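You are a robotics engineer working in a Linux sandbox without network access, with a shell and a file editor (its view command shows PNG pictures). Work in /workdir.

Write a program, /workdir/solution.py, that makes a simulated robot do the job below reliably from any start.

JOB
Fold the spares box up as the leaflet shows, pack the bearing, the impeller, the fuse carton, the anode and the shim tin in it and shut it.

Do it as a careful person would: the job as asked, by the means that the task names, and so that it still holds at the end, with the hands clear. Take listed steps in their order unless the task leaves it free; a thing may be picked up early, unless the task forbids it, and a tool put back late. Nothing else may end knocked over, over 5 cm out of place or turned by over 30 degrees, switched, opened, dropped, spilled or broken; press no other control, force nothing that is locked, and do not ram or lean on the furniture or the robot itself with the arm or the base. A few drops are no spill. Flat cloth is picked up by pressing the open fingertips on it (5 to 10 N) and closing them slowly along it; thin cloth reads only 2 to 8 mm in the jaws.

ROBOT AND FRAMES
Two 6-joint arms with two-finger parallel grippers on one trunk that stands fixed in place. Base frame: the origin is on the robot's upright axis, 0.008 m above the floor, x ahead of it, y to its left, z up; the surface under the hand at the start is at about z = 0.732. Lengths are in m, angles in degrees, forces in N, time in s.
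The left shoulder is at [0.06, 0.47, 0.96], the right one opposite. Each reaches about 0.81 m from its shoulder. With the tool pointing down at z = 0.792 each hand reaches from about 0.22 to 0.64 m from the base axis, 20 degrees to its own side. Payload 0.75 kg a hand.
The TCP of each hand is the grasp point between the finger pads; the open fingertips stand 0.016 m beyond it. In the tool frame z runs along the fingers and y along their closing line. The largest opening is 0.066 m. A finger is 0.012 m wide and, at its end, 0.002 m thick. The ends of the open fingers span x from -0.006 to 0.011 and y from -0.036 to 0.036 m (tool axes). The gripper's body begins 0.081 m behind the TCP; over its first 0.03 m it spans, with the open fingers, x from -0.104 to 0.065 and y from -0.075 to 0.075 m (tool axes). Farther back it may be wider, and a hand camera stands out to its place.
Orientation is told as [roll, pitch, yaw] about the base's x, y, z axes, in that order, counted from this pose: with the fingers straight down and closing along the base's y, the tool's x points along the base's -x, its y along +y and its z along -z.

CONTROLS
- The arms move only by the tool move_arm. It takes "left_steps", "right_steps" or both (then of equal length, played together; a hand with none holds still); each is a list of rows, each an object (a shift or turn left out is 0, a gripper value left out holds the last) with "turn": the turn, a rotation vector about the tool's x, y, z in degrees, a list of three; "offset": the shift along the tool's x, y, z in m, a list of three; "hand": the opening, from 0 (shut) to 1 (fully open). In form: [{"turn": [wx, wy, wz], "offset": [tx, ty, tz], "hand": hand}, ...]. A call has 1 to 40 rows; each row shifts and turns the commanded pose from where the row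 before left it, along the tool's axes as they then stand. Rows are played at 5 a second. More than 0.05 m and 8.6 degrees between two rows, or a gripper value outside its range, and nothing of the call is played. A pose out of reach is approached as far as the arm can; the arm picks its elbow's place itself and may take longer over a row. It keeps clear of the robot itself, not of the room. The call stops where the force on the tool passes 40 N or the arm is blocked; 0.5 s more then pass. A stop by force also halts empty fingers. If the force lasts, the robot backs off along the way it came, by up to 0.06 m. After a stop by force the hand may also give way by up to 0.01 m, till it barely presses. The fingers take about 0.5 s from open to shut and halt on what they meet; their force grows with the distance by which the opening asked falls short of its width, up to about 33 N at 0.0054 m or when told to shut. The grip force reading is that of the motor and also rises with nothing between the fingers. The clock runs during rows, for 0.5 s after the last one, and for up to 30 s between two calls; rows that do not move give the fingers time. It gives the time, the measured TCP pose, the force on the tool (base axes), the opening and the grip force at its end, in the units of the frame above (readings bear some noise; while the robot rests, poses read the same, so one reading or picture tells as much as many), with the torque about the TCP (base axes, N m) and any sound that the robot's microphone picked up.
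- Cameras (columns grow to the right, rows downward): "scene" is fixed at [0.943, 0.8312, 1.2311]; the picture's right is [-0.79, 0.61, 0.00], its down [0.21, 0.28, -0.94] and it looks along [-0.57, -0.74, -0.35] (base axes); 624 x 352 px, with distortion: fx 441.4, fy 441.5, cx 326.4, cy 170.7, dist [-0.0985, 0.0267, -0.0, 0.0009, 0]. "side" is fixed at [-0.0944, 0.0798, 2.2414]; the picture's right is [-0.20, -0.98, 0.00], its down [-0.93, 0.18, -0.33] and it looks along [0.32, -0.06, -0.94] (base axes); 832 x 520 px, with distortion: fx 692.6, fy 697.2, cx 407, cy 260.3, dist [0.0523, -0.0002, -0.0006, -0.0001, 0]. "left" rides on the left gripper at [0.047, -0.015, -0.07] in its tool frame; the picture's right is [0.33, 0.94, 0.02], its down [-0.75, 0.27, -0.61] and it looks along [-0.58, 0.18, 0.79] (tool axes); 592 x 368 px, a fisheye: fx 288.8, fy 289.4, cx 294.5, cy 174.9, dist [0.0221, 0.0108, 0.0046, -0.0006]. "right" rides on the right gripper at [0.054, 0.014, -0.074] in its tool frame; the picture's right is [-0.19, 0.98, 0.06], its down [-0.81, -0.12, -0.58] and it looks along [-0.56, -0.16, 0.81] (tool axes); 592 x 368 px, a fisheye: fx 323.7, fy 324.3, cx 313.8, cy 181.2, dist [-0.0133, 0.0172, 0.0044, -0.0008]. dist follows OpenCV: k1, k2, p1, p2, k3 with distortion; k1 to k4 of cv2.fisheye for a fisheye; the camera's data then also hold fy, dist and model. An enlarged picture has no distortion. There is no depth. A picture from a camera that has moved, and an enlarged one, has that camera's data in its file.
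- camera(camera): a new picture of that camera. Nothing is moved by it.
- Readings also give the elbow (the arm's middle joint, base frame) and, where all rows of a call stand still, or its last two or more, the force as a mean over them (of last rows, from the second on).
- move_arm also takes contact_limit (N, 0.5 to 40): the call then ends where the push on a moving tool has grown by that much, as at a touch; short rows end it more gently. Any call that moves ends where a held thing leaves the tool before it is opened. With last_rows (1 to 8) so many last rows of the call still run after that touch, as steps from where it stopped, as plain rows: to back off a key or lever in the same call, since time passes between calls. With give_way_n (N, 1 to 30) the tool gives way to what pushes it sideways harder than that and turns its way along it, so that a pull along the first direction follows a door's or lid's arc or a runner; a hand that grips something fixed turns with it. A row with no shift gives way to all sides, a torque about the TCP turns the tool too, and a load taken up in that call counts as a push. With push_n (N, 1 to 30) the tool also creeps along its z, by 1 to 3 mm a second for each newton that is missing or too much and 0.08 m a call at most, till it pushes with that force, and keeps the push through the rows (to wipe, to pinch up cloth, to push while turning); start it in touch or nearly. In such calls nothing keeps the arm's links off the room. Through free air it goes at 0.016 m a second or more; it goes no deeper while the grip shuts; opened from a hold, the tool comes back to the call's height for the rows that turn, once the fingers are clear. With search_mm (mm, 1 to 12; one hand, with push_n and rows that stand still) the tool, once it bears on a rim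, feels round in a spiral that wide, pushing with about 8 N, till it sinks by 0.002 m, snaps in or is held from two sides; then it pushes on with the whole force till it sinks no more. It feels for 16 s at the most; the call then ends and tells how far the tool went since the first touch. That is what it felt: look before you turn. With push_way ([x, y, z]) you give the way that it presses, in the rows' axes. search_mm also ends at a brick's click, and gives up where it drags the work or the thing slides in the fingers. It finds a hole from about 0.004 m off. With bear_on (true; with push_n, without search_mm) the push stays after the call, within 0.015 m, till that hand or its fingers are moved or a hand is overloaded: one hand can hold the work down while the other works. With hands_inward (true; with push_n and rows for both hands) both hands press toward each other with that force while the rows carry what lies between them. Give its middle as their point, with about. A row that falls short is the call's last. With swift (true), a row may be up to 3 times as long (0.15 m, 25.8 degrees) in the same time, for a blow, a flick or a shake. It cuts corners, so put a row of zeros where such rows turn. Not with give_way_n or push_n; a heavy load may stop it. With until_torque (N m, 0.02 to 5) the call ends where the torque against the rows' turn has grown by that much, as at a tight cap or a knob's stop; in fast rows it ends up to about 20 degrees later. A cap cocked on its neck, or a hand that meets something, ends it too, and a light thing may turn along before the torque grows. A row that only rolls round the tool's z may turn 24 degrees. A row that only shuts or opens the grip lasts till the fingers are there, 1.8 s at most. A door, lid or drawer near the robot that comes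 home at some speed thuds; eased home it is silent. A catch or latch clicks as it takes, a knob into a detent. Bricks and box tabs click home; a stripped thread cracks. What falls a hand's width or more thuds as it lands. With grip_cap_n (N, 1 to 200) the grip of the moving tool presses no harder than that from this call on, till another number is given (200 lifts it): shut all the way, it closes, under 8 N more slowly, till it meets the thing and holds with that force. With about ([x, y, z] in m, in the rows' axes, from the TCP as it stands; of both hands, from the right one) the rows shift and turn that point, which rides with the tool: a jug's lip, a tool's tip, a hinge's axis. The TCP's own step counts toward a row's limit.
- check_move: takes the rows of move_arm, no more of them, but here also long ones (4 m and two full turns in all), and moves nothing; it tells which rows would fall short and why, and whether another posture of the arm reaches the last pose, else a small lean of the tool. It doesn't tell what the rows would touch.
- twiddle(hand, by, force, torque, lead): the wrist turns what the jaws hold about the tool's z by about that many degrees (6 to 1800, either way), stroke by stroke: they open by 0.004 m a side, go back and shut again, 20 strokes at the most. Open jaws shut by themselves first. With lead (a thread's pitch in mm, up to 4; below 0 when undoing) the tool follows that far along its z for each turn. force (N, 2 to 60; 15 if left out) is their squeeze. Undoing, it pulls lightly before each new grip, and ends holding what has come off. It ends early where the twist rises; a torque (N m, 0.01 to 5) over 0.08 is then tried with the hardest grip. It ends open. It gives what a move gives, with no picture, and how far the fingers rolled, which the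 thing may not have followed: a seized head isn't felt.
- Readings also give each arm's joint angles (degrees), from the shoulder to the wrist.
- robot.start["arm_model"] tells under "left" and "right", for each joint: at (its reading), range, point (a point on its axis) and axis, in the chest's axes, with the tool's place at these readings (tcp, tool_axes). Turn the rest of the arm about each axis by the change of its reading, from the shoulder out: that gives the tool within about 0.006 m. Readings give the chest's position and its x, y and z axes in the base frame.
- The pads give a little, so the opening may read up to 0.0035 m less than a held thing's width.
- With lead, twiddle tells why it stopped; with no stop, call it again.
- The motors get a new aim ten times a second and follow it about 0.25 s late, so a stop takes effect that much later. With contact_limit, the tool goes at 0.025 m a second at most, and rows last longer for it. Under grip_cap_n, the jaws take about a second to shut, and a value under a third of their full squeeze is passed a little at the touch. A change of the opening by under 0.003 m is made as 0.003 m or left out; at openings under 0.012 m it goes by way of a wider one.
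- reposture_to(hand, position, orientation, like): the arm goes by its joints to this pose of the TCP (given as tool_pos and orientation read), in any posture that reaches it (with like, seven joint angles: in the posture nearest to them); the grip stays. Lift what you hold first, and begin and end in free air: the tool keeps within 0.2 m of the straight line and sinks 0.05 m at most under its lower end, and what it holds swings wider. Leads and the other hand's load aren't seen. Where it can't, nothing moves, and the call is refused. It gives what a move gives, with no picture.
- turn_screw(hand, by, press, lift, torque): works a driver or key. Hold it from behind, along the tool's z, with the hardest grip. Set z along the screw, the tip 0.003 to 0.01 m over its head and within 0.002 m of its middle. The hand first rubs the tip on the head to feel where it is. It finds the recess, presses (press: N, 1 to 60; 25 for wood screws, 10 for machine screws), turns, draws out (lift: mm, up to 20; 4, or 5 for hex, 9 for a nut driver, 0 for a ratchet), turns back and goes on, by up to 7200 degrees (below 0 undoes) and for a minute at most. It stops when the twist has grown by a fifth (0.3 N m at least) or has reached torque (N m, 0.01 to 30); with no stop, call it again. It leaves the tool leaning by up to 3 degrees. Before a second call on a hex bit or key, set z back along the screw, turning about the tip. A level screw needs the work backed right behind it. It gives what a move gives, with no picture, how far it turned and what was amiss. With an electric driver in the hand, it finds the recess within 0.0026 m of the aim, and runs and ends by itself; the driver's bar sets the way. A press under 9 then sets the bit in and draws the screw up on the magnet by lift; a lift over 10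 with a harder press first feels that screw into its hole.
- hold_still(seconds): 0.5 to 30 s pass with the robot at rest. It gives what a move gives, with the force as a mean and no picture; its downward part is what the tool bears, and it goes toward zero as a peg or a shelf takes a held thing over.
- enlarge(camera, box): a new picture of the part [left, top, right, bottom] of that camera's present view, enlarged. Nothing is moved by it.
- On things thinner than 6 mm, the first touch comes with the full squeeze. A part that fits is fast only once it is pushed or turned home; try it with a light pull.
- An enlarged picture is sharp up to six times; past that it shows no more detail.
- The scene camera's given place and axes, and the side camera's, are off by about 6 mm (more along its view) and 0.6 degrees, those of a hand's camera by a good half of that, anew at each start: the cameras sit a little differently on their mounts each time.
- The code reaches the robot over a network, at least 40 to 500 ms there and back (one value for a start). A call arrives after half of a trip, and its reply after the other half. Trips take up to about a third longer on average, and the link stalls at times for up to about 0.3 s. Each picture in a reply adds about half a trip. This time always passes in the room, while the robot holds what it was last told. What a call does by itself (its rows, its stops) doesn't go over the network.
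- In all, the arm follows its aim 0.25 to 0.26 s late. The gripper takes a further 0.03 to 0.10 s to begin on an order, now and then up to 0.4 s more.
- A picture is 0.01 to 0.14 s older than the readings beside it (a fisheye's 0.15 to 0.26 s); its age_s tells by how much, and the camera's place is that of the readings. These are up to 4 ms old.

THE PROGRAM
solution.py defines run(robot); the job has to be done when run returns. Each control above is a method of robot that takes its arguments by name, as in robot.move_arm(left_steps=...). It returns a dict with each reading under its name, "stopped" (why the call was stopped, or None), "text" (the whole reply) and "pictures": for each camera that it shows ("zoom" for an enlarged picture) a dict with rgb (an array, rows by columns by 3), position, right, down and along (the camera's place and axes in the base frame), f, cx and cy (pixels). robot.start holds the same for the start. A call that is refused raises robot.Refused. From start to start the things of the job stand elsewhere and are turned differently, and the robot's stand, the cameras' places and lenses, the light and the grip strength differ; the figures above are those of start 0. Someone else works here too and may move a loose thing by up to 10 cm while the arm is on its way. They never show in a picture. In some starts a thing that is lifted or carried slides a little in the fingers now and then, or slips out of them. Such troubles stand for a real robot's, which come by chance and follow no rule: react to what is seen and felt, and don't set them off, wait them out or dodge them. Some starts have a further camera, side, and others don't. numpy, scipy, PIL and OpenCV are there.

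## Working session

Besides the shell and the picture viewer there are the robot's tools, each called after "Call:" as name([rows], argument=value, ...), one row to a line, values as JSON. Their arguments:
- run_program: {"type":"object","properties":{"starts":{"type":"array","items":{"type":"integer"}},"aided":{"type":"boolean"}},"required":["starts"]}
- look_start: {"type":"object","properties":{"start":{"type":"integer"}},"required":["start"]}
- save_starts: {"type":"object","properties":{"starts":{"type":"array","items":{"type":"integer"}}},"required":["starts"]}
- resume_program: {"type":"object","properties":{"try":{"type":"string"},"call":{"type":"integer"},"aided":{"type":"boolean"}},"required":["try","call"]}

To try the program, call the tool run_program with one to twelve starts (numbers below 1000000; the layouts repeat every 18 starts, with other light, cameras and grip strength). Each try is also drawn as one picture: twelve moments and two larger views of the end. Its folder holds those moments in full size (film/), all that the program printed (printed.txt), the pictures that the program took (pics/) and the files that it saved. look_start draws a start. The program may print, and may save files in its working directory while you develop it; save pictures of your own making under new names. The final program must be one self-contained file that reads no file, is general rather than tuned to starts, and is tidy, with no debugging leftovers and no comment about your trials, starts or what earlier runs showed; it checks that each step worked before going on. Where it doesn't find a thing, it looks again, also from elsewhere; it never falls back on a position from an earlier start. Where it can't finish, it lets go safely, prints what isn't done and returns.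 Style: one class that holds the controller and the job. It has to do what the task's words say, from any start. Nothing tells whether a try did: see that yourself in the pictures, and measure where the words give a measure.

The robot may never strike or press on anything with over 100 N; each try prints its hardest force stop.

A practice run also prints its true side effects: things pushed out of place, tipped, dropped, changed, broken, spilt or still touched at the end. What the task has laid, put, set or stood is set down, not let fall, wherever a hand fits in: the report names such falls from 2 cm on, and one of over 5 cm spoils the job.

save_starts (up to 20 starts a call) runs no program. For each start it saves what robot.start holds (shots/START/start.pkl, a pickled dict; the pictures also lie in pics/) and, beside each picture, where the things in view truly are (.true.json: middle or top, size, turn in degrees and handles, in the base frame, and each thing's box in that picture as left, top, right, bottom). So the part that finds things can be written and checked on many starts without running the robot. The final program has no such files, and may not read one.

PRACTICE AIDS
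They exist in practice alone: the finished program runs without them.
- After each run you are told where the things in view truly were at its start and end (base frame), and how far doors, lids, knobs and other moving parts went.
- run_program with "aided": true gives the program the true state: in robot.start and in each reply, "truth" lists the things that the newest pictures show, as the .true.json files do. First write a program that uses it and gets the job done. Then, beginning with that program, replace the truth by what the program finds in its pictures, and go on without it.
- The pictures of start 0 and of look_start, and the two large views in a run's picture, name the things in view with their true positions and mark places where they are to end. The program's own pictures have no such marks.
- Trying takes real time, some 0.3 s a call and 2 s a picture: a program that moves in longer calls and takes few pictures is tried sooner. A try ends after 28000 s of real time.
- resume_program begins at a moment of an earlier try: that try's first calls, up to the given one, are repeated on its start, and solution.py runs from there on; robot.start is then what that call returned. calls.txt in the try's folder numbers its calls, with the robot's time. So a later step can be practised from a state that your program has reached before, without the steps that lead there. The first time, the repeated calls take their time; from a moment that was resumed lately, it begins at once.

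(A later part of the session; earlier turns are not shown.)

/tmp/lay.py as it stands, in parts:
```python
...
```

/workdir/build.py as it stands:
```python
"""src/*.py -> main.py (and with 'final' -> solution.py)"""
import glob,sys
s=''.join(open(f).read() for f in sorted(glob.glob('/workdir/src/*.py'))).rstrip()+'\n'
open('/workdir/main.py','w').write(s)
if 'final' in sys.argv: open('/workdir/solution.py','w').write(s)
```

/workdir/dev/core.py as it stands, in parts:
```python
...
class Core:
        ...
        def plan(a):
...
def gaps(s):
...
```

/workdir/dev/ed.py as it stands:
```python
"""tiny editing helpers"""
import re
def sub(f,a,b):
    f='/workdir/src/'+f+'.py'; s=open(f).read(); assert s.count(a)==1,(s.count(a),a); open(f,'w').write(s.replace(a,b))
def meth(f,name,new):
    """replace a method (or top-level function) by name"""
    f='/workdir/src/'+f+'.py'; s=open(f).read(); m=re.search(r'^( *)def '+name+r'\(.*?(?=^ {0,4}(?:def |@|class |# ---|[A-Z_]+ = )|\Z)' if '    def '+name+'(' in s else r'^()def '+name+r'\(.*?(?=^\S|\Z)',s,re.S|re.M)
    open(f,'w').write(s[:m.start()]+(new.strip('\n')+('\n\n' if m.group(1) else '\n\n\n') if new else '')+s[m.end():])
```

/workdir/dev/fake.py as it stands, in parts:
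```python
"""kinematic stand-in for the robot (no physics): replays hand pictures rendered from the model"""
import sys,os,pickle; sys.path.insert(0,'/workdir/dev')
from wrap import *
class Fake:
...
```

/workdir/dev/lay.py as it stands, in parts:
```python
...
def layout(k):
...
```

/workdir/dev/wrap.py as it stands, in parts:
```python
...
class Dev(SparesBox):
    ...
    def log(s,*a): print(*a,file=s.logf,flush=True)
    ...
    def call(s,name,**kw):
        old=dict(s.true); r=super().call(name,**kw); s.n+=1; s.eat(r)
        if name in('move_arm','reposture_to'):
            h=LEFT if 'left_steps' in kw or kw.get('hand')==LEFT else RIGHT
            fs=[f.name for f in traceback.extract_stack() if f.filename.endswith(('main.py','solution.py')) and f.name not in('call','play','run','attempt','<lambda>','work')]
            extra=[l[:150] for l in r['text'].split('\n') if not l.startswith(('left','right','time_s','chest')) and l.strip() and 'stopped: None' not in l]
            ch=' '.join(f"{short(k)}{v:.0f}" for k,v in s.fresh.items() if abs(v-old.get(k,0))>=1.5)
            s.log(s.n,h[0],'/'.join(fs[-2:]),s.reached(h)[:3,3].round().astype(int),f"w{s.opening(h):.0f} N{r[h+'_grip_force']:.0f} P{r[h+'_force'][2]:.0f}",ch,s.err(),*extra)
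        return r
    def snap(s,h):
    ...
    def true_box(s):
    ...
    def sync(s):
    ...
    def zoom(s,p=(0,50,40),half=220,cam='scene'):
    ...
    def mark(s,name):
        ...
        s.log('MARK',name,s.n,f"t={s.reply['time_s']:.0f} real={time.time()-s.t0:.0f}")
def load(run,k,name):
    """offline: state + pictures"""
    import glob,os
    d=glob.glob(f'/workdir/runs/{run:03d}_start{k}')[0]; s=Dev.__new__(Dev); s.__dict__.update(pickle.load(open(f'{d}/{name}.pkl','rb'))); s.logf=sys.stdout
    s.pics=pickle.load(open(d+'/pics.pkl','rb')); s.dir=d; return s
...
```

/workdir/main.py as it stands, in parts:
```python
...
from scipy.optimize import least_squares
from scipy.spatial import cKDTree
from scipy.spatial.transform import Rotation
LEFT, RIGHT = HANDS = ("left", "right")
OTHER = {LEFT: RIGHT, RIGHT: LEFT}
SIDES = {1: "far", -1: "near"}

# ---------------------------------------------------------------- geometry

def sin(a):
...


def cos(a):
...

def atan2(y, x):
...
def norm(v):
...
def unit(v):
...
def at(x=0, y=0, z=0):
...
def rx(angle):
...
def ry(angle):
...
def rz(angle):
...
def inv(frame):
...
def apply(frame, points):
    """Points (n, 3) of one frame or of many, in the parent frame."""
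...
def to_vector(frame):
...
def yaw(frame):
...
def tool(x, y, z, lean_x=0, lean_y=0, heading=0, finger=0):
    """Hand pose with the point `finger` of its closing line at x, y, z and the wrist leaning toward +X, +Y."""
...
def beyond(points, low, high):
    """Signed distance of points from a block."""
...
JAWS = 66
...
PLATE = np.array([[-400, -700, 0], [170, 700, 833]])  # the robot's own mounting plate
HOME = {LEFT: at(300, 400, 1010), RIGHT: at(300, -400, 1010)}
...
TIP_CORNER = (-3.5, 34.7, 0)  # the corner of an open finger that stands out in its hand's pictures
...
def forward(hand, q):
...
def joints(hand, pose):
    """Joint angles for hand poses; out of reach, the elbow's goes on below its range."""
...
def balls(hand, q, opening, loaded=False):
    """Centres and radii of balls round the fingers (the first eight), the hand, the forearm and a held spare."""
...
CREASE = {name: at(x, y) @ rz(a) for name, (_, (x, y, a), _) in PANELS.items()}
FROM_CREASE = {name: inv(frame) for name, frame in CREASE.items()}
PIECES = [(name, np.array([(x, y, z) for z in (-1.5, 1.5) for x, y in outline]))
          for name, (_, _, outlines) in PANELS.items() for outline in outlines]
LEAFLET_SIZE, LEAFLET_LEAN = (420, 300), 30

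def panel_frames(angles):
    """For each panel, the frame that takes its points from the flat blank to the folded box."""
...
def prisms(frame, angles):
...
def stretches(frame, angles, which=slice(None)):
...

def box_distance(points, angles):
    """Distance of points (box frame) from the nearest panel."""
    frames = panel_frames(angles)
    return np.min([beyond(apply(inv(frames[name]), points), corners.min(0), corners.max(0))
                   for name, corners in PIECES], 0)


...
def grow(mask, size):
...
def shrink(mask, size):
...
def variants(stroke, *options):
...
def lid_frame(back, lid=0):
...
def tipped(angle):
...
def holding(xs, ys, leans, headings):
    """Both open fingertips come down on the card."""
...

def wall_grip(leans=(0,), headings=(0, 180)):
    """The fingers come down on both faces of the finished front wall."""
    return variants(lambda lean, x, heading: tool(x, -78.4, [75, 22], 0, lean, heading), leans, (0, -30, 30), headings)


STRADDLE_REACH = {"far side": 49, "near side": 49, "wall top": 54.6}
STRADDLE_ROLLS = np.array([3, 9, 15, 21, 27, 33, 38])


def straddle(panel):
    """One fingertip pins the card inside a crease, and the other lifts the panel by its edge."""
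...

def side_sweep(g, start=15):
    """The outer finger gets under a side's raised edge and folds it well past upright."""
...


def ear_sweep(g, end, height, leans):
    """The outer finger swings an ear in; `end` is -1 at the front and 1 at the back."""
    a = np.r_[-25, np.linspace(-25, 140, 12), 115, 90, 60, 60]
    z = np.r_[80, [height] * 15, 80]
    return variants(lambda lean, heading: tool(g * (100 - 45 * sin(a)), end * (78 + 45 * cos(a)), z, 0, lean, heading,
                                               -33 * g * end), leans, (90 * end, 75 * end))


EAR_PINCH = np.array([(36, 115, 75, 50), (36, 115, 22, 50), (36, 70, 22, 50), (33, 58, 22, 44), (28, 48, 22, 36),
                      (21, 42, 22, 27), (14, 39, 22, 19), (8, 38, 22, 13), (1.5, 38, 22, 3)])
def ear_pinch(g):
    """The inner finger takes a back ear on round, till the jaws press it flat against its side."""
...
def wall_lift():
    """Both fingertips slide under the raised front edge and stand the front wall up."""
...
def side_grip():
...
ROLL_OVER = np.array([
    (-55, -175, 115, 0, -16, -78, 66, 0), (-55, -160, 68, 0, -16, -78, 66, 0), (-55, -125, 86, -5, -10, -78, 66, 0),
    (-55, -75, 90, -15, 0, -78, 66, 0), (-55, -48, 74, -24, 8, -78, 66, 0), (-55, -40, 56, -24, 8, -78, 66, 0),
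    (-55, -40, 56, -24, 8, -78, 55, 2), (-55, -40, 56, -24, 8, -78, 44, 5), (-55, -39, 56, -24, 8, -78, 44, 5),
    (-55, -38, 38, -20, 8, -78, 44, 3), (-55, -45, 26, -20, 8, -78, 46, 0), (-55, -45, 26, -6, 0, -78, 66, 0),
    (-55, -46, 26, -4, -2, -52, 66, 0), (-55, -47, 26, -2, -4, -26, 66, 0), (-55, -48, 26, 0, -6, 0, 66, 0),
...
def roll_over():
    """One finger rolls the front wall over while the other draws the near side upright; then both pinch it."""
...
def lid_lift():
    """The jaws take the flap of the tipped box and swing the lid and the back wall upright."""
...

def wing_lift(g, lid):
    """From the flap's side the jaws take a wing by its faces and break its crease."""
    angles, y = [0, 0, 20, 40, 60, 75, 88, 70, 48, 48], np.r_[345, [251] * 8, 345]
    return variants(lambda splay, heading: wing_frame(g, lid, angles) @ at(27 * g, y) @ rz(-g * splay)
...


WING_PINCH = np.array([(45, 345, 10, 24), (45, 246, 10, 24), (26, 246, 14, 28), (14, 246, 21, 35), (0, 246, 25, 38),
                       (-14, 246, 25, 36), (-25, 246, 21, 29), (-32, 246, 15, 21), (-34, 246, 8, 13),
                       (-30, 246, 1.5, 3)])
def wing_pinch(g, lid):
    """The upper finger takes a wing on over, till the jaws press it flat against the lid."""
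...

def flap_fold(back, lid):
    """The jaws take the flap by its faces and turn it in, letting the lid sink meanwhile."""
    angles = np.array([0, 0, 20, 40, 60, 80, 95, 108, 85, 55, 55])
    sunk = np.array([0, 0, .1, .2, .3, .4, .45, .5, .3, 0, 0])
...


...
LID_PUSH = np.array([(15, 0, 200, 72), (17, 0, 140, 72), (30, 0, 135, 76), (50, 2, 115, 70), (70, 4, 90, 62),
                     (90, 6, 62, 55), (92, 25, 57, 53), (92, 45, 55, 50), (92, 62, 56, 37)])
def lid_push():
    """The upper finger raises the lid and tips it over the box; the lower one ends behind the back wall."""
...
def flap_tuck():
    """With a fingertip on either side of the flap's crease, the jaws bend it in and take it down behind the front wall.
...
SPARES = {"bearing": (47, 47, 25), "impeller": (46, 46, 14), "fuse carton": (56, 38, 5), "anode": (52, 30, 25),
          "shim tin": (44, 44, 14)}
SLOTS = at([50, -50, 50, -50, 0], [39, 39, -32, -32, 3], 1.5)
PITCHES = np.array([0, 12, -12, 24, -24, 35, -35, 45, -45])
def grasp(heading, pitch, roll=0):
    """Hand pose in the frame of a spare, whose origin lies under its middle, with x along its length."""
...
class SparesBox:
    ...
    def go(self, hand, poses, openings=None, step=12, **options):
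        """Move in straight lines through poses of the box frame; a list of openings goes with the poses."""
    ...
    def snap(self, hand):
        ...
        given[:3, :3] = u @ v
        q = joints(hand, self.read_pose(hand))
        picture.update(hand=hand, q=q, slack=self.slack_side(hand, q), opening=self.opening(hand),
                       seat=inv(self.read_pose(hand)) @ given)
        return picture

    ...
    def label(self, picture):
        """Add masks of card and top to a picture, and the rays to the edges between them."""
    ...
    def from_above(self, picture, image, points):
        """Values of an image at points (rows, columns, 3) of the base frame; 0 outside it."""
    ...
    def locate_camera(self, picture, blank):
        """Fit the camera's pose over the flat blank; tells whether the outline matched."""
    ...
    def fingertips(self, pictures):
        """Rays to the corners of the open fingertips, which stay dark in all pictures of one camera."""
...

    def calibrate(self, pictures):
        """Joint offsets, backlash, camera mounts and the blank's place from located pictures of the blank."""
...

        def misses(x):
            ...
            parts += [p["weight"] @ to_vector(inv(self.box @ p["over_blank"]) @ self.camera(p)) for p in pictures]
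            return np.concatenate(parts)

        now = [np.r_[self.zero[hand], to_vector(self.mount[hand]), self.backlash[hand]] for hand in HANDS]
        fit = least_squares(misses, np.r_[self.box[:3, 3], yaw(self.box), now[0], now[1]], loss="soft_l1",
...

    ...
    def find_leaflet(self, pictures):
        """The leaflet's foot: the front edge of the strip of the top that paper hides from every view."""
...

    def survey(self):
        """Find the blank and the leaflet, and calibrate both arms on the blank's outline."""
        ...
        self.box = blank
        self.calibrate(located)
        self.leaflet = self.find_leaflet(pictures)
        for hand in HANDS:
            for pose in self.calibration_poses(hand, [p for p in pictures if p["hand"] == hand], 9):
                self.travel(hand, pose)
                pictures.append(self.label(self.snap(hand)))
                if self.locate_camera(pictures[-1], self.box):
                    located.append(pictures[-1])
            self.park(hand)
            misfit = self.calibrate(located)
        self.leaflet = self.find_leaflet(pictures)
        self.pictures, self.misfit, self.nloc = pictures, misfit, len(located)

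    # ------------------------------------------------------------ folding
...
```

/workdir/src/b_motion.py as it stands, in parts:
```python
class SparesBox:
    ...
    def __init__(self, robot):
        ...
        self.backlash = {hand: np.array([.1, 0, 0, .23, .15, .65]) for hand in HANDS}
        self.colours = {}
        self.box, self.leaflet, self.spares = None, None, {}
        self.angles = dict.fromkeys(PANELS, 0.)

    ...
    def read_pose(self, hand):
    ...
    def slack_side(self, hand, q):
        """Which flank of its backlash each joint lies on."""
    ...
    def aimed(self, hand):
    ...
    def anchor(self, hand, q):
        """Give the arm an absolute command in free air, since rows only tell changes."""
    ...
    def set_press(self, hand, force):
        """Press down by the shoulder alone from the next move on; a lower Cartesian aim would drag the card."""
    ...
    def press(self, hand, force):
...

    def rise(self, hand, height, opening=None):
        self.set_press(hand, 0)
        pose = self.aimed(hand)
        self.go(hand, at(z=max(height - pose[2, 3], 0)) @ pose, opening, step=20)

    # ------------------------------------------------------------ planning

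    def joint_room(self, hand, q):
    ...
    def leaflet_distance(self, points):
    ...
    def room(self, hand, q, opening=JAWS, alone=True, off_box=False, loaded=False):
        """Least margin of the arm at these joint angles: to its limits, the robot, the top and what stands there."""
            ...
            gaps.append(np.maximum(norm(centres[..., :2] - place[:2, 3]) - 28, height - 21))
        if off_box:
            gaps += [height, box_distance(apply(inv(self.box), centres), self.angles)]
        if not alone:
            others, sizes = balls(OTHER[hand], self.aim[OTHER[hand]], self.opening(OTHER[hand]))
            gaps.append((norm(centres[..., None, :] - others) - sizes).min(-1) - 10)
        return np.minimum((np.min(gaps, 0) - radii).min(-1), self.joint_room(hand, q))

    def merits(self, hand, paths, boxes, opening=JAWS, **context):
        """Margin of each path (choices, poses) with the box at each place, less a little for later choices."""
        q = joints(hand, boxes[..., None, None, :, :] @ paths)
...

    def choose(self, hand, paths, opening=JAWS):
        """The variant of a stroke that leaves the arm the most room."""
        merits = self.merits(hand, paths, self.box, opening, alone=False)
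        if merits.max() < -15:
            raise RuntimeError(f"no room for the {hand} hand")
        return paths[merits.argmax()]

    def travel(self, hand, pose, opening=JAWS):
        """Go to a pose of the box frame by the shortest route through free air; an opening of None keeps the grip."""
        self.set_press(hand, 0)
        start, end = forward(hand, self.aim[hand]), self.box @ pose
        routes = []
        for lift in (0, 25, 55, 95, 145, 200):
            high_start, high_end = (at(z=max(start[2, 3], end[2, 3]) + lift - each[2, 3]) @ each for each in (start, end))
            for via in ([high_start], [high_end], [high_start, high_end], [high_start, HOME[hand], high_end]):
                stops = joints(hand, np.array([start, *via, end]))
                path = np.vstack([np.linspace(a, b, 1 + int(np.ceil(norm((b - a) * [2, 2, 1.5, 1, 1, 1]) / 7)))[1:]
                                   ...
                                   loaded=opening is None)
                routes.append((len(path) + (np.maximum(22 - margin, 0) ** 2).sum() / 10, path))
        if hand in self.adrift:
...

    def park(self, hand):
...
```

```bash
cd /workdir
cat > src/e_job.py <<'E'
    # ------------------------------------------------------------ placing the box

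    def place_costs(self, boxes, strokes, gap):
        """How badly the strokes and the box itself lack room with the box at each place."""
        costs = 0
        for hands, paths, opening in strokes:
            few = paths[:, np.unique(np.linspace(0, paths.shape[1] - 1, 7).round().astype(int))]
            merit = np.max([self.merits(hand, few, boxes, opening).max(-1) for hand in np.atleast_1d(hands)], 0)
            costs = costs + np.maximum(14 - merit, 0) ** 2
        outline = stretches(np.eye(4), self.angles)[::7, 0]
        for share in (.5, 1):
            points = apply(self.box + share * (boxes - self.box), outline)
            margin = np.minimum(self.leaflet_distance(points), beyond(points, PLATE[0] + (0, 0, 765), PLATE[1])).min(-1)
            costs += 3 * np.maximum(12 * share - margin, 0) ** 2
        for place in self.spares.values():
            costs += .3 * np.maximum(gap - norm(points[..., :2] - place[:2, 3]).min(-1), 0) ** 2
        corners = apply(boxes, PIECES[0][1])[..., :2] @ self.table[:, :2].T + self.table[:, 2]
        return costs + np.maximum(corners.max((-1, -2)) + (55 if self.angles["near side"] < 45 else 15), 0) ** 2

    def make_room(self, strokes, gap=40):
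        """Shift the box to where the strokes can be made, `gap` from the spares, unless it is there already."""
        random = np.random.default_rng(0)
        for _ in range(3):
            best, cost = self.box, self.place_costs(self.box[None], strokes, gap)[0] - 60
            for spread in (1, .6, .35, .2, .1) if cost > 0 else ():
                x, y, angle = random.normal(0, spread * np.array([[35], [80], [14]]), (3, 70))
                boxes = at(x, y) @ best @ rz(angle)
                costs = self.place_costs(boxes, strokes, gap) + .2 * norm(to_vector(inv(self.box) @ boxes))
                if costs.min() < cost:
                    best, cost = boxes[costs.argmin()], costs.min()
            if best is self.box:
                return
            (self.carry if self.clicks else self.drag)(inv(self.box) @ best)

    def drag(self, move):
        """Slide the blank under two fingertips."""
        self.let_go()
        paths = holding((0,), (20,), (0, -15, 15, -30, 30), (-90, 90))
        paths = np.concatenate([paths, at(*4 * unit(move[:3, 3])) @ move @ paths[:, -1:]], 1)
        hand, path = self.choose_hand(paths)
        self.hold(hand, path[None, :-1], 8)
        self.go(hand, path[-1], step=6)
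        self.box = self.box @ move
        self.rise(hand, 75)
        self.look(hand)

    def carry(self, move):
        """Lift the box a little by its front wall and set it down elsewhere."""
        self.let_go()
        self.park(LEFT)
        on = self.take_wall(move)
        self.go(RIGHT, [at(z=12) @ on, at(z=12) @ move @ on, move @ on], step=8)
        self.box = self.box @ move
        self.grip(RIGHT, 30)
        self.rise(RIGHT, 75)
        self.look(RIGHT)

    def hold(self, hand, paths, force=22):
        """Pin the box down with both open fingertips, unless that hand is doing so."""
        if self.trim[hand] and hand not in self.adrift:
            return
        self.rise(hand, 75)
        path = self.choose(hand, paths)
        self.travel(hand, path[0])
        self.go(hand, path[1:], step=20)
        self.press(hand, force)

    def take_wall(self, move=np.eye(4)):
        """The right hand grips the finished front wall so that it can make that move with it."""
        above, on, _ = self.choose(RIGHT, np.concatenate([wall_grip(), move @ wall_grip()[:, 1:]], 1), 30)
        self.travel(RIGHT, above, 30)
        self.go(RIGHT, on, step=15)
        require(5 < self.grip(RIGHT, 0) < 14, "the front wall is not in the jaws")
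        return on

    def take_sheet(self):
        require(.8 < self.grip(LEFT, 0) < 6, "the card is not in the jaws")

    # ------------------------------------------------------------ folding

    def prise(self, panel):
        """Lift a flat panel far enough that it stays off the top."""
        for roll in (-2.8, -4.2, -1.5, -3.5, -5.5, -.5):
            if self.angles[panel] > 7:
                return
            self.let_go()
            hand, path = self.choose_hand(straddle(panel))
            poses, openings = straddle_stroke(panel, path[0], roll)
            self.travel(hand, poses[0])
            self.go(hand, poses[1:3], step=15)
            self.press(hand, 26)
            if self.grip(hand, 53, 12) > 55:
                self.go(hand, poses[3:-5], openings[3:-5])
            self.set_press(hand, 4)
            self.grip(hand, self.opening(hand) + 6, 12)
            if np.allclose(self.aimed(hand), poses[-6], atol=.1):
                self.go(hand, poses[-5:], openings[-5:])
            self.rise(hand, 75, JAWS)
            self.look(hand, **{panel: 14})
        require(self.angles[panel] > 7, f"the {panel} does not come off the top")

    def fold_side(self, g):
        side, pin = SIDES[g] + " side", holding((-15 * g,), (55,), (30, 40), (-90, 90))
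        self.make_room([(HANDS, straddle(side), JAWS), (LEFT, pin, JAWS), (RIGHT, side_sweep(g), JAWS)])
        self.prise(side)
        self.hold(LEFT, pin)
        path = self.choose(RIGHT, side_sweep(g, self.angles[side]))
        self.travel(RIGHT, path[0])
        self.go(RIGHT, path[1:], grip_cap_n=200)
        self.let_go()
        self.look(RIGHT, **{side: 75})
        require(self.angles[side] > 64, f"the {side} has not stayed up")

    def fold_front_ear(self, g):
        side, ear = SIDES[g] + " side", SIDES[g] + " front ear"
        pin = holding((0,), (45,), (28, 38), (90, -90))
        self.make_room([(RIGHT, ear_sweep(each, -1), JAWS) for each in SIDES]
                       + [(LEFT, pin, JAWS), (HANDS, straddle("wall top"), JAWS), (RIGHT, wall_lift(), 40),
                          (LEFT, side_grip(), 30), (RIGHT, roll_over(), JAWS)])
        self.hold(LEFT, pin)
        path = self.choose(RIGHT, ear_sweep(g, -1))
        self.travel(RIGHT, path[0])
        self.go(RIGHT, path[1:])
        self.look(RIGHT, **{ear: 78, side: 72})
        require(self.angles[ear] > 62, f"the {ear} has not stayed in")

    def raise_front_wall(self):
        self.prise("wall top")
        self.hold(LEFT, holding((0,), (45,), (28, 38), (90,)))
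        path = self.choose(RIGHT, wall_lift(), 40)
        self.travel(RIGHT, path[0], 40)
        self.go(RIGHT, path[1:], step=9, grip_cap_n=200)
        self.let_go()
        self.look(RIGHT, **{"front wall": 45, "wall top": 15})
        require(self.angles["front wall"] > 28, "the front wall has not stayed up")

    def roll_front_wall(self):
        path = self.choose(LEFT, side_grip())
        self.travel(LEFT, path[0])
        self.go(LEFT, path[1:])
        self.take_sheet()
        self.press(LEFT, 9)
        path, openings = self.choose(RIGHT, roll_over()), ROLL_OVER[:, 6] - ROLL_OVER[:, 7]
        self.travel(RIGHT, path[0])
        for rows, force in ((slice(1, 6), 200), (slice(6, 10), 12), (slice(10, 18), 200), (slice(18, 19), 200),
                            (slice(19, None), 200)):
            self.go(RIGHT, path[rows], openings[rows], step=6, grip_cap_n=force)
        doubled = 5 < self.opening(RIGHT) < 13
        self.grip(RIGHT, 30)
        self.let_go()
        require(doubled, "the inner wall has not come down")
        self.angles.update(FRONT_FOLDED)
        self.look(RIGHT)

    def seat_tabs(self):
        """Pinch the double wall and rock it, which draws the inner wall down, till its tabs click."""
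        if self.clicks:
            return
        on = self.take_wall()
        for rock in (9, 9, 12, 12, 15, 15, 15, 15):
            self.grip(RIGHT, 18)
            if self.clicks:
                break
            self.go(RIGHT, at(z=-7) @ on)
            self.grip(RIGHT, 0, 12)
            self.go(RIGHT, at(0, -78.4, 15) @ rx(-np.linspace(3, rock, 3)) @ at(0, 78.4, -22) @ on)
        self.grip(RIGHT, 30)
        self.go(RIGHT, [on, at(z=55) @ on], step=20)
        self.look(RIGHT)
        require(self.clicks, "the tabs have not clicked")

    def fold_back_ear(self, g):
        ear, lid = SIDES[g] + " back ear", lid_frame(36, 2)
        self.make_room([(LEFT, stroke, 45) for each in SIDES for stroke in
                        (ear_sweep(each, 1), ear_pinch(each), wing_lift(each, lid), wing_pinch(each, lid))]
                       + [(RIGHT, wall_grip(), 30), (RIGHT, BACK_PIN, JAWS), (LEFT, lid_lift(), 30)])
        self.hold(RIGHT, holding((0,), (-45,), (-20, -30), (-90, 90)))
        if self.angles[ear] < 55:
            path = self.choose(LEFT, ear_sweep(g, 1))
            self.travel(LEFT, path[0])
            self.go(LEFT, path[1:])
            self.angles[ear] = 70
        path, openings = self.choose(LEFT, ear_pinch(g), 45), EAR_PINCH[:, 3]
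        self.travel(LEFT, path[0], openings[0])
        self.go(LEFT, path[1:], openings[1:], step=15, grip_cap_n=200)
        doubled = 4.5 < self.grip(LEFT, 0) < 11
        self.grip(LEFT, 14)
        self.go(LEFT, [*path[-2:1:-1], at(0, -20) @ path[0]], [*openings[-2:1:-1], openings[0]], step=15)
        self.look(LEFT, **{ear: 92})
        require(doubled, f"the {ear} was not pressed flat")

    def raise_back_wall(self):
        self.let_go()
        path = self.choose(LEFT, lid_lift(), 30)
        self.travel(LEFT, path[0])
        on = self.take_wall(tipped(20))
        self.go(RIGHT, tipped(20) @ on)
        try:
            self.go(LEFT, path[1:3], step=20)
            self.take_sheet()
            self.go(RIGHT, tipped(8) @ on)
            self.go(LEFT, path[3])
        finally:
            self.go(RIGHT, on)
        self.grip(RIGHT, 30)
        self.hold(RIGHT, holding((0,), (35,), (-25, -35), (-90, -70)), 25)
        self.go(LEFT, path[4:-1], step=20)
        self.grip(LEFT, 40)
        self.go(LEFT, path[-1], step=20)
        self.rise(RIGHT, 75)
        self.look(LEFT, **{"back wall": 36, "lid": 2})
        require(self.angles["back wall"] > 20, "the back wall has not stayed up")

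    def open_lid(self):
        return lid_frame(self.angles["back wall"], self.angles["lid"])

    def look_at_lid(self, **expected):
        self.look(LEFT, **expected, **{name: self.angles[name] for name in ("back wall", "lid")})

    def fold_wing(self, g):
        wing = SIDES[g] + " wing"
        if self.angles[wing] < 25:
            self.hold(RIGHT, BACK_PIN, 27)
            path = self.choose(LEFT, wing_lift(g, self.open_lid(), self.angles[wing]), 20)
            self.travel(LEFT, path[0], 45)
            self.go(LEFT, path[1], step=20)
            self.take_sheet()
            self.go(LEFT, path[2:-1])
            self.grip(LEFT, 22)
            self.go(LEFT, path[-1], step=20)
            self.look_at_lid(**{wing: 40})
        self.hold(RIGHT, BACK_PIN, 27)
        path, openings = self.choose(LEFT, wing_pinch(g, self.open_lid()), 30), WING_PINCH[:, 3]
        self.travel(LEFT, path[0], openings[0])
        self.go(LEFT, path[1], step=20)
        self.go(LEFT, path[2:], openings[2:], step=6, grip_cap_n=200)
        self.grip(LEFT, 0)
        self.grip(LEFT, 16)
        self.go(LEFT, path[-2:3:-1], openings[-2:3:-1] + 10)
        self.go(LEFT, path[0] @ inv(path[1]) @ path[4], step=20)
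        self.look_at_lid(**{wing: 90})
        require(self.angles[wing] > 81, f"the {wing} has not stayed in")

    def fold_flap(self):
        self.hold(RIGHT, BACK_PIN, 27)
        path = self.choose(LEFT, flap_fold(self.angles["back wall"], self.angles["lid"], self.angles["flap"]), 20)
        self.travel(LEFT, path[0], 45)
        self.go(LEFT, path[1], step=20)
        self.take_sheet()
        self.go(LEFT, path[2:-1])
        self.grip(LEFT, 26)
        self.go(LEFT, path[-1], step=20)
        self.rise(RIGHT, 75)
        self.look_at_lid(flap=53)
        require(self.angles["flap"] > 38, "the flap has not stayed in")

    # ------------------------------------------------------------ packing and shutting

    def plan_packing(self, name, place):
        """The hand, its opening, the grasp and the pose in the box that leave the most room."""
        length, width, _ = SPARES[name]
        free = [slot for slot in SLOTS
                if all(norm((self.box @ slot - other)[:2, 3]) > 45 for other in self.spares.values())] or [SLOTS[-1]]
        headings = range(0, 360, 30 if length == width else 90)
        above, plans = at(z=np.array([8, 60])), []
        for hand, pitch, span in product(HANDS, PITCHES, {width, length}):
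            choices = [(heading, roll) for roll in (0, 10, -10, 20, -20) for heading in headings
                       if length == width or bool(heading % 180) == (span == length)]
            starts = np.array([inv(self.box) @ place @ grasp(heading, pitch, roll) for heading, roll in choices])
            rooms = self.merits(hand, above @ starts[:, None], self.box, min(span + 22, JAWS), off_box=True)
            rooms = np.minimum(rooms, 16) - [.6 * abs(roll) for _, roll in choices]
            ends = np.array([slot @ grasp(heading, pitch) for slot in free for heading in range(0, 360, 15)])
            fits = self.merits(hand, above @ ends[:, None], self.box, span + 6, off_box=True)
            fits = np.minimum(fits, 8) + .02 * fits - 5 * (norm(ends[:, :2, 3]) < 20)
            merit = rooms.max() + 1.5 * fits.max() - abs(pitch) / 8 - 15 * (span > width)
            plans.append((merit, hand, span, starts[rooms.argmax()], ends[fits.argmax()]))
        return max(plans, key=lambda plan: plan[0])[1:]

    def pack(self, name):
        if name == "bearing":
            self.make_room([(LEFT, lid_push(), 30), (RIGHT, flap_tuck()[0], 45), (RIGHT, wall_grip(), 30)], gap=75)
        place = self.spares.pop(name)
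        hand = self.plan_packing(name, place)[0]
        self.park(OTHER[hand])
        place = self.sight(hand, name, place)
        hand, span, start, end = self.plan_packing(name, place)
        self.travel(hand, at(z=50) @ start, min(span + 22, JAWS))
        self.spares[name] = place
        self.go(hand, start, step=15)
        require(self.grip(hand, 0, SPARES[name][2]) > 12, f"the {name} is not in the jaws")
        self.go(hand, at(z=32) @ start)
        self.travel(hand, at(z=70) @ end, None)
        self.go(hand, [at(z=10) @ end, at(z=-2) @ end])
        self.grip(hand, self.opening(hand) + 8)
        self.go(hand, at(z=65) @ end, step=20)
        self.spares[name] = at(*(self.box @ end @ at(z=7))[:2, 3], self.box[2, 3])
        self.look(hand)

    def shut(self):
        push, back = self.choose(LEFT, lid_push(), 30), self.choose(RIGHT, BACKSTOP)
        self.travel(RIGHT, back[0])
        self.go(RIGHT, back[1])
        self.travel(LEFT, at(0, 60, 10) @ push[0], 0)
        self.go(LEFT, push, np.interp(LID_PUSH[:, 0], [30, 70], [0, JAWS]), grip_cap_n=200)
        self.go(RIGHT, back[0], step=20)
        self.busy = LEFT
        self.look(RIGHT, **{"flap": self.angles["flap"], "lid": 57, "back wall": 90})
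        tuck, openings = flap_tuck()
        tuck = self.choose(RIGHT, tuck, 45)
        self.travel(RIGHT, tuck[0], openings[0])
        self.go(RIGHT, tuck[1:], openings[1:], step=5, grip_cap_n=200)
        self.go(LEFT, at(0, 20, 50) @ self.aimed(LEFT))
        self.busy = None
        self.rise(RIGHT, 110)
        self.look(RIGHT, **{"lid": 92, "back wall": 88, "flap": 87})
        require(self.angles["back wall"] + self.angles["lid"] > 176, "the lid has not stayed shut")

    # ------------------------------------------------------------ the job

    def let_go(self):
        """Open both hands and take them out of the box."""
        self.busy = None
        for hand in HANDS:
            self.set_press(hand, 0)
            if self.opening(hand) < 22:
                self.grip(hand, 26)
            self.rise(hand, 75)

    def steps(self):
        def both(task, step):
            return [(task.format(name), step, g) for g, name in SIDES.items()]

        return [("find the blank", self.survey),
                *both("fold up the {} side", self.fold_side), *both("fold in the {} front ear", self.fold_front_ear),
                ("raise the front wall", self.raise_front_wall), ("roll the front wall over", self.roll_front_wall),
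                ("seat the tabs", self.seat_tabs), *both("fold in the {} back ear", self.fold_back_ear),
                ("raise the back wall", self.raise_back_wall), *both("fold in the {} wing", self.fold_wing),
                ("fold in the flap", self.fold_flap), *[("pack the " + name, self.pack, name) for name in SPARES],
                ("shut the lid", self.shut)]

E
python3 - <<'E'
import sys; sys.path.insert(0,'/workdir/dev')
from ed import *
sub('a_head','# ---------------------------------------------------------------- geometry\n','''def require(condition, complaint):
    if not condition:
        raise RuntimeError(complaint)


# ---------------------------------------------------------------- geometry
''')
sub('a_strokes','STRADDLE_ROLLS = np.array([3, 9, 15, 21, 27, 33, 38])\n','')
sub('a_strokes','def side_sweep(','''def straddle_stroke(panel, upright, roll):
    """Poses and openings of a whole straddle; it starts rolled so that the outer fingertip lies below the card's face."""
    reach, local = STRADDLE_REACH[panel], FROM_CREASE[panel] @ upright
    g, pinned = np.sign(local[1, 0]), 59.5 - reach
    up, down = np.r_[roll + np.arange(1, 5), 5, 10, 15, 21, 27, 33, 38], np.linspace(33, 5, 5)
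    spans = np.sqrt(reach ** 2 - (2 + pinned * sin(up)) ** 2) + pinned * cos(up)
    spans = np.r_[[JAWS] * 3, spans, np.linspace(spans[-1] + 4, JAWS, 5)]
    inside = pinned + np.r_[[2.5] * 3, [0] * 4, 1 + .15 * up[4:], .1 * down]
    z = np.r_[60, 14, [4] * 5, [3] * 12]
    poses = CREASE[panel] @ tool(-inside, local[1, 3], z, -np.r_[[roll] * 3, up, down], 0, 90 * g, g * spans / 2)
    return poses, spans - np.r_[[0] * 3, [8] * 11, [0] * 5]


def side_sweep(''')
sub('a_strokes','def ear_sweep(g, end, height, leans):','def ear_sweep(g, end):')
sub('a_strokes','''[height] * 15, 80]
    return variants(lambda lean, heading: tool(g * (100 - 45 * sin(a)), end * (78 + 45 * cos(a)), z, 0, lean, heading,
                                               -33 * g * end), leans, (90 * end, 75 * end))''','''[16 + 4 * end] * 15, 80]
    x, y = g * (100 - 45 * sin(a)), end * (78 + 45 * cos(a))
    return variants(lambda inward, lean: tool(x, y, z, -g * inward, end * lean + 4, 90 * end, -33 * g * end),
                    (0, 8), (16, 28))''')
sub('a_strokes','def wing_lift(g, lid):','def wing_lift(g, lid, start=0):')
sub('a_strokes','[0, 0, 20, 40, 60, 75, 88','[start, start, 25, 40, 60, 75, 88')
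sub('a_strokes','def flap_fold(back, lid):','def flap_fold(back, lid, start):')
sub('a_strokes','np.array([0, 0, 20, 40, 60, 80, 95','np.array([start, start, 25, 40, 60, 80, 95')
sub('a_strokes','def wall_grip(','''BACK_PIN = holding((0,), (62,), (-25, -35), (-90, -75))
BACKSTOP = variants(lambda heading: tool(0, [-135, -85], [60, 40], 0, -55, heading), (90, -90))


def wall_grip(''')
meth('b_motion','choose','''
    def choose(self, hand, paths, opening=JAWS):
        """The variant of a stroke that leaves the arm the most room; the other hand makes way if it is free."""
        other = OTHER[hand]
        free = not self.trim[other] and self.busy != other and self.opening(other) > 15
        merits = self.merits(hand, paths, self.box, opening, alone=free)
        require(merits.max() > -15, f"there is no room for the {hand} hand")
        path = paths[merits.argmax()]
        if free and self.gap_to_other(hand, *balls(hand, joints(hand, self.box @ path), JAWS)).min() < 45:
            self.park(other)
        return path

    def choose_hand(self, paths):
        hand = max(HANDS[::-1], key=lambda each: self.merits(each, paths, self.box).max())
        return hand, self.choose(hand, paths)
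''')
sub('b_motion','''        if off_box:
            gaps += [height, box_distance(apply(inv(self.box), centres), self.angles)]
        if not alone:
            others, sizes = balls(OTHER[hand], self.aim[OTHER[hand]], self.opening(OTHER[hand]))
            gaps.append((norm(centres[..., None, :] - others) - sizes).min(-1) - 10)
        return np.minimum((np.min(gaps, 0) - radii).min(-1), self.joint_room(hand, q))
''','''        if off_box:
            gaps.append(box_distance(apply(inv(self.box), centres), self.angles, PIECES[1:]))
        margin = np.minimum((np.min(gaps, 0) - radii).min(-1), self.joint_room(hand, q))
        return margin if alone else np.minimum(margin, self.gap_to_other(hand, centres, radii) - 10)

    def gap_to_other(self, hand, centres, radii):
        others, sizes = balls(OTHER[hand], self.aim[OTHER[hand]], self.opening(OTHER[hand]))
        return ((norm(centres[..., None, :] - others) - sizes).min(-1) - radii).min(-1)
''')
sub('b_motion','''                routes.append((len(path) +''','''                margin = np.minimum(margin, forward(hand, path)[:, 2, 3] - self.box[2, 3] - 15)
                routes.append((len(path) +''')
sub('a_head','def box_distance(points, angles):','def box_distance(points, angles, pieces=PIECES):')
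sub('a_head','''                   for name, corners in PIECES], 0)''','''                   for name, corners in pieces], 0)''')
sub('a_head','LEAFLET_SIZE, LEAFLET_LEAN','''FRONT_FOLDED = {"front wall": 89.5, "wall top": 80, "inner wall": 99, "far side": 89, "near side": 89,
                "far front ear": 90, "near front ear": 90}
LEAFLET_SIZE, LEAFLET_LEAN''')
meth('b_motion','rise','''
    def rise(self, hand, height, opening=None):
        self.set_press(hand, 0)
        pose = self.aimed(hand)
        if pose[2, 3] < height - 8:
            self.go(hand, at(z=height - pose[2, 3]) @ pose, opening, step=20)
''')
sub('b_motion','''        self.box, self.leaflet, self.spares = None, None, {}''','''        self.busy = None  # a hand that has to stay where it is, though it neither grips nor presses
        self.box, self.leaflet, self.table, self.spares = None, None, None, {}''')
E
cat > src/d_look.py <<'E'
    def view(self, hand, target, direction, distance):
        """A picture of a point of the box frame, from as near that direction as the arm easily gets."""
        random = np.random.default_rng(0)
        back = unit(unit(np.array(direction, float)) + random.normal(0, .2, (600, 3)))
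        cameras = (at(*(target + distance * random.uniform(.9, 1.2, (600, 1)) * back).T)
                   @ rz(atan2(back[:, 1], back[:, 0])) @ ry(180 + np.degrees(np.arccos(back[:, 2])))
                   @ rz(random.uniform(-180, 180, 600)) @ rx(-10))
        poses = cameras @ inv(self.seats[hand])
        q = joints(hand, self.box @ poses)
        margin = np.minimum(self.room(hand, q, alone=False, off_box=True), poses[:, 2, 3] - 25)
        others, sizes = balls(OTHER[hand], self.aim[OTHER[hand]], JAWS)
        sightline = apply(self.box, np.linspace(target, cameras[:, :3, 3], 7, axis=1))
        hidden = (norm(sightline[:, :, None] - others) - sizes).min((1, 2)) < 15
        costs = (3 * np.maximum(25 - margin, 0) + 60 * norm(back - unit(np.array(direction, float))) + 40 * hidden
                 + .1 * norm(q - self.aim[hand]))
        self.travel(hand, poses[costs.argmin()])
        return self.label(self.snap(hand))

    def views_of(self, hand, panel):
        """Two pictures of a panel, from directions that show both its angle and the box's place."""
        frames = panel_frames(self.angles)
        middle = apply(frames[panel], dict(PIECES[::-1])[panel]).mean(0)
        own = 1 if hand == LEFT else -1
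        return [self.view(hand, .8 * middle, direction, 220) for direction in ((.25, .35 * own, 1), (-.5, .8 * own, 1))]

E
python3 - <<'E'
import sys; sys.path.insert(0,'/workdir/dev')
from ed import *
sub('c_see','''        picture.update(hand=hand, q=q, slack=self.slack_side(hand, q), opening=self.opening(hand),
                       seat=inv(self.read_pose(hand)) @ given)''','''        self.seats[hand] = inv(self.read_pose(hand)) @ given
        picture.update(hand=hand, q=q, slack=self.slack_side(hand, q), opening=self.opening(hand), seat=self.seats[hand])''')
sub('b_motion','self.colours = {}','self.seats, self.colours = {}, {}  # each camera\'s given place on its hand, and the tints it sees')
sub('c_see','def calibrate(self, pictures):','def calibrate(self, pictures, tips=()):')
sub('c_see','''            return np.concatenate(parts)

        now''','''            for hand, sights in zip(HANDS, tips):
                corners = apply(inv(self.seats[hand] @ self.mount[hand]), TIP_CORNER * np.array([(1, g, 1) for g in SIDES]))
                parts.append((corners - sights * norm(corners)[:, None]).ravel() / .8)
            return np.concatenate(parts)

        now''')
sub('c_see','''            misfit = self.calibrate(located)
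        self.leaflet = self.find_leaflet(pictures)
        self.pictures, self.misfit, self.nloc = pictures, misfit, len(located)
''','''            self.calibrate(located)
        located = [picture for picture in pictures if self.locate_camera(picture, self.box)]
        tips = [self.fingertips([picture for picture in pictures if picture["hand"] == hand]) for hand in HANDS]
        require(len(located) > 9 and self.calibrate(located, tips) < 1.5, "the blank's outline does not match")
        self.leaflet, self.table = self.find_leaflet(pictures), self.find_table(pictures)
        require(self.leaflet is not None, "the leaflet is not to be seen")
        self.find_spares(pictures)

''')
sub('c_see','''    def survey(self):''','''    def find_table(self, pictures):
        """Edges (outward normal, offset) of the part of the top that has been seen."""
        points = np.stack(np.broadcast_arrays(np.arange(0, 900, 5), np.arange(-800, 800, 5)[:, None], self.box[2, 3]), -1)
        votes = sum(self.from_above(p, p["top"] * 3. - p["clear"], points) for p in pictures)
        seen = np.vstack([points[grow(shrink(votes > 0, 9), 9)], *prisms(self.box, {})])
        return ConvexHull(seen[:, :2]).equations

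    def survey(self):''')
sub('a_head','import cKDTree','import ConvexHull, cKDTree')
f='/workdir/dev/wrap.py'; s=open(f).read()
s=s.replace("def load(run",'''class Aided(Dev):
    """takes the real pictures but uses the truth"""
    def spare(s,n): t=s.tt[n]; return s.corr@at(*1000*np.array(t['centre'][:2]),s.box[2,3]-1.5)@rz(t['yaw'])
    def find_spares(s,pictures):
        s.call('hold_still',seconds=.5); s.corr=s.box@inv(s.true_box())
        for h,g in((LEFT,1),(RIGHT,-1)):
            for x,y in((600,260),(600,470),(340,480)): s.view(h,apply(inv(s.box),[(x,g*y,s.box[2,3])])[0],inv(s.box)[:3,:3]@(-.4,0,1),330)
            s.park(h)
        s.spares={n:s.spare(n) for n in SPARES if n in s.tt}
    def sight(s,h,n,place):
        s.view(h,(inv(s.box)@place)[:3,3],inv(s.box)[:3,:3]@(-.3,0,1),210); return s.spare(n)
    def look(s,h,**exp):
        s.angles.update(exp); s.views_of(h,next(iter(exp),'base')); s.sync()
def drive(s,first=0,last=99,tries=2):
    for i,(task,step,*args) in list(enumerate(s.steps()))[first:last]:
        for k in range(tries):
            try: step(*args); break
            except RuntimeError as e:
                s.log('FAIL',e); print(i,str(e)[:70]); s.zoom(); s.let_go(); s.look(RIGHT)
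        else: s.mark('end'); return
        s.mark(f's{i}')
def load(run''')
s=s.replace("if 'left_steps' in kw or","if 'left_steps' in kw or").replace("'<lambda>','work')","'<lambda>','work','go')")
open(f,'w').write(s)
E
sed -i 's/grep -v .travel\\(/grep -v '"'"'travel\\(/' dev/lg
python3 build.py; cat > solution.py <<'E'
import sys; sys.path.insert(0,'/workdir/dev')
from wrap import *
def run(robot): drive(Aided(robot))
E
cat > dev/plan.py <<'E'
"""planning-only dry run on the true layouts: every step succeeds as expected"""
from lay import *
from fake import Fake
class Dry(SparesBox):
    def look(s,h,**e): s.angles.update(e)
    def sight(s,h,n,p): return p
    def opening(s,h): return max(super().opening(h),s.least)
    def grip(s,h,o,f=200):
        super().grip(h,o,f); return 60 if o==53 else 30 if f in(25,14,5) else 5.5
    def seat_tabs(s): s.clicks=2
    def drag(s,m): super().drag(m); print('>',s.box[:2,3].round(),round(yaw(s.box)),end=' ')
    def carry(s,m): super().carry(m); print('>>',s.box[:2,3].round(),round(yaw(s.box)),end=' ')
    def choose(s,h,P,o=JAWS):
        p=super().choose(h,P,o); m=s.merits(h,p[None],s.box,o,alone=False)[0]
        if m<3: print(f'[{sys._getframe(1).f_code.co_name} {m:.0f}]',end=' ')
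        return p
for k in map(int,sys.argv[1:]):
    L=layout(k); s=Dry(Fake(k)); s.least=0; s.box,s.leaflet,s.spares=L.box,L.leaflet,L.spares; n=-L.leaflet[:2,0]; s.table=np.array([[*n,-n@L.leaflet[:2,3]-355]]); t=time.time(); print(k,end=': ')
    for h in HANDS: s.anchor(h,joints(h,HOME[h]))
    for i,(task,step,*a) in list(enumerate(s.steps()))[1:]:
        if a and a[0] in SPARES and a[0] not in s.spares: continue
        try: step(*a)
        except RuntimeError as e: print('!!',i,str(e)[-14:],end=' '); s.let_go()
    print(f'T{s.robot.t:.0f} cpu{time.time()-t:.0f}')
E
cd dev; python3 plan.py 0 3 8 9
```

```text
0: > [ 320. -220.] 7 > [399. -98.] -5 > [380. -60.] 5 [fold_front_ear -1] T681 cpu10
3: > [354.  39.] 12 [fold_side -4] > [390.  28.] 21 >> [390. -69.] 15 [fold_wing -9] [fold_wing -10] T662 cpu14
8: [choose_hand -3] [hold -3] > [ 263. -146.] -16 > [383.  22.] -12 > [392.  55.] -12 [fold_side -3] > [379.  29.] -8 [fold_front_ear -6] [roll_front_wall -0] >> [339. -92.] -18 T697 cpu13
9: > [ 372. -109.] 11 > [ 382. -112.] 23 >> [366. -77.] 9 [fold_wing 2] [fold_wing 1] T646 cpu14
```

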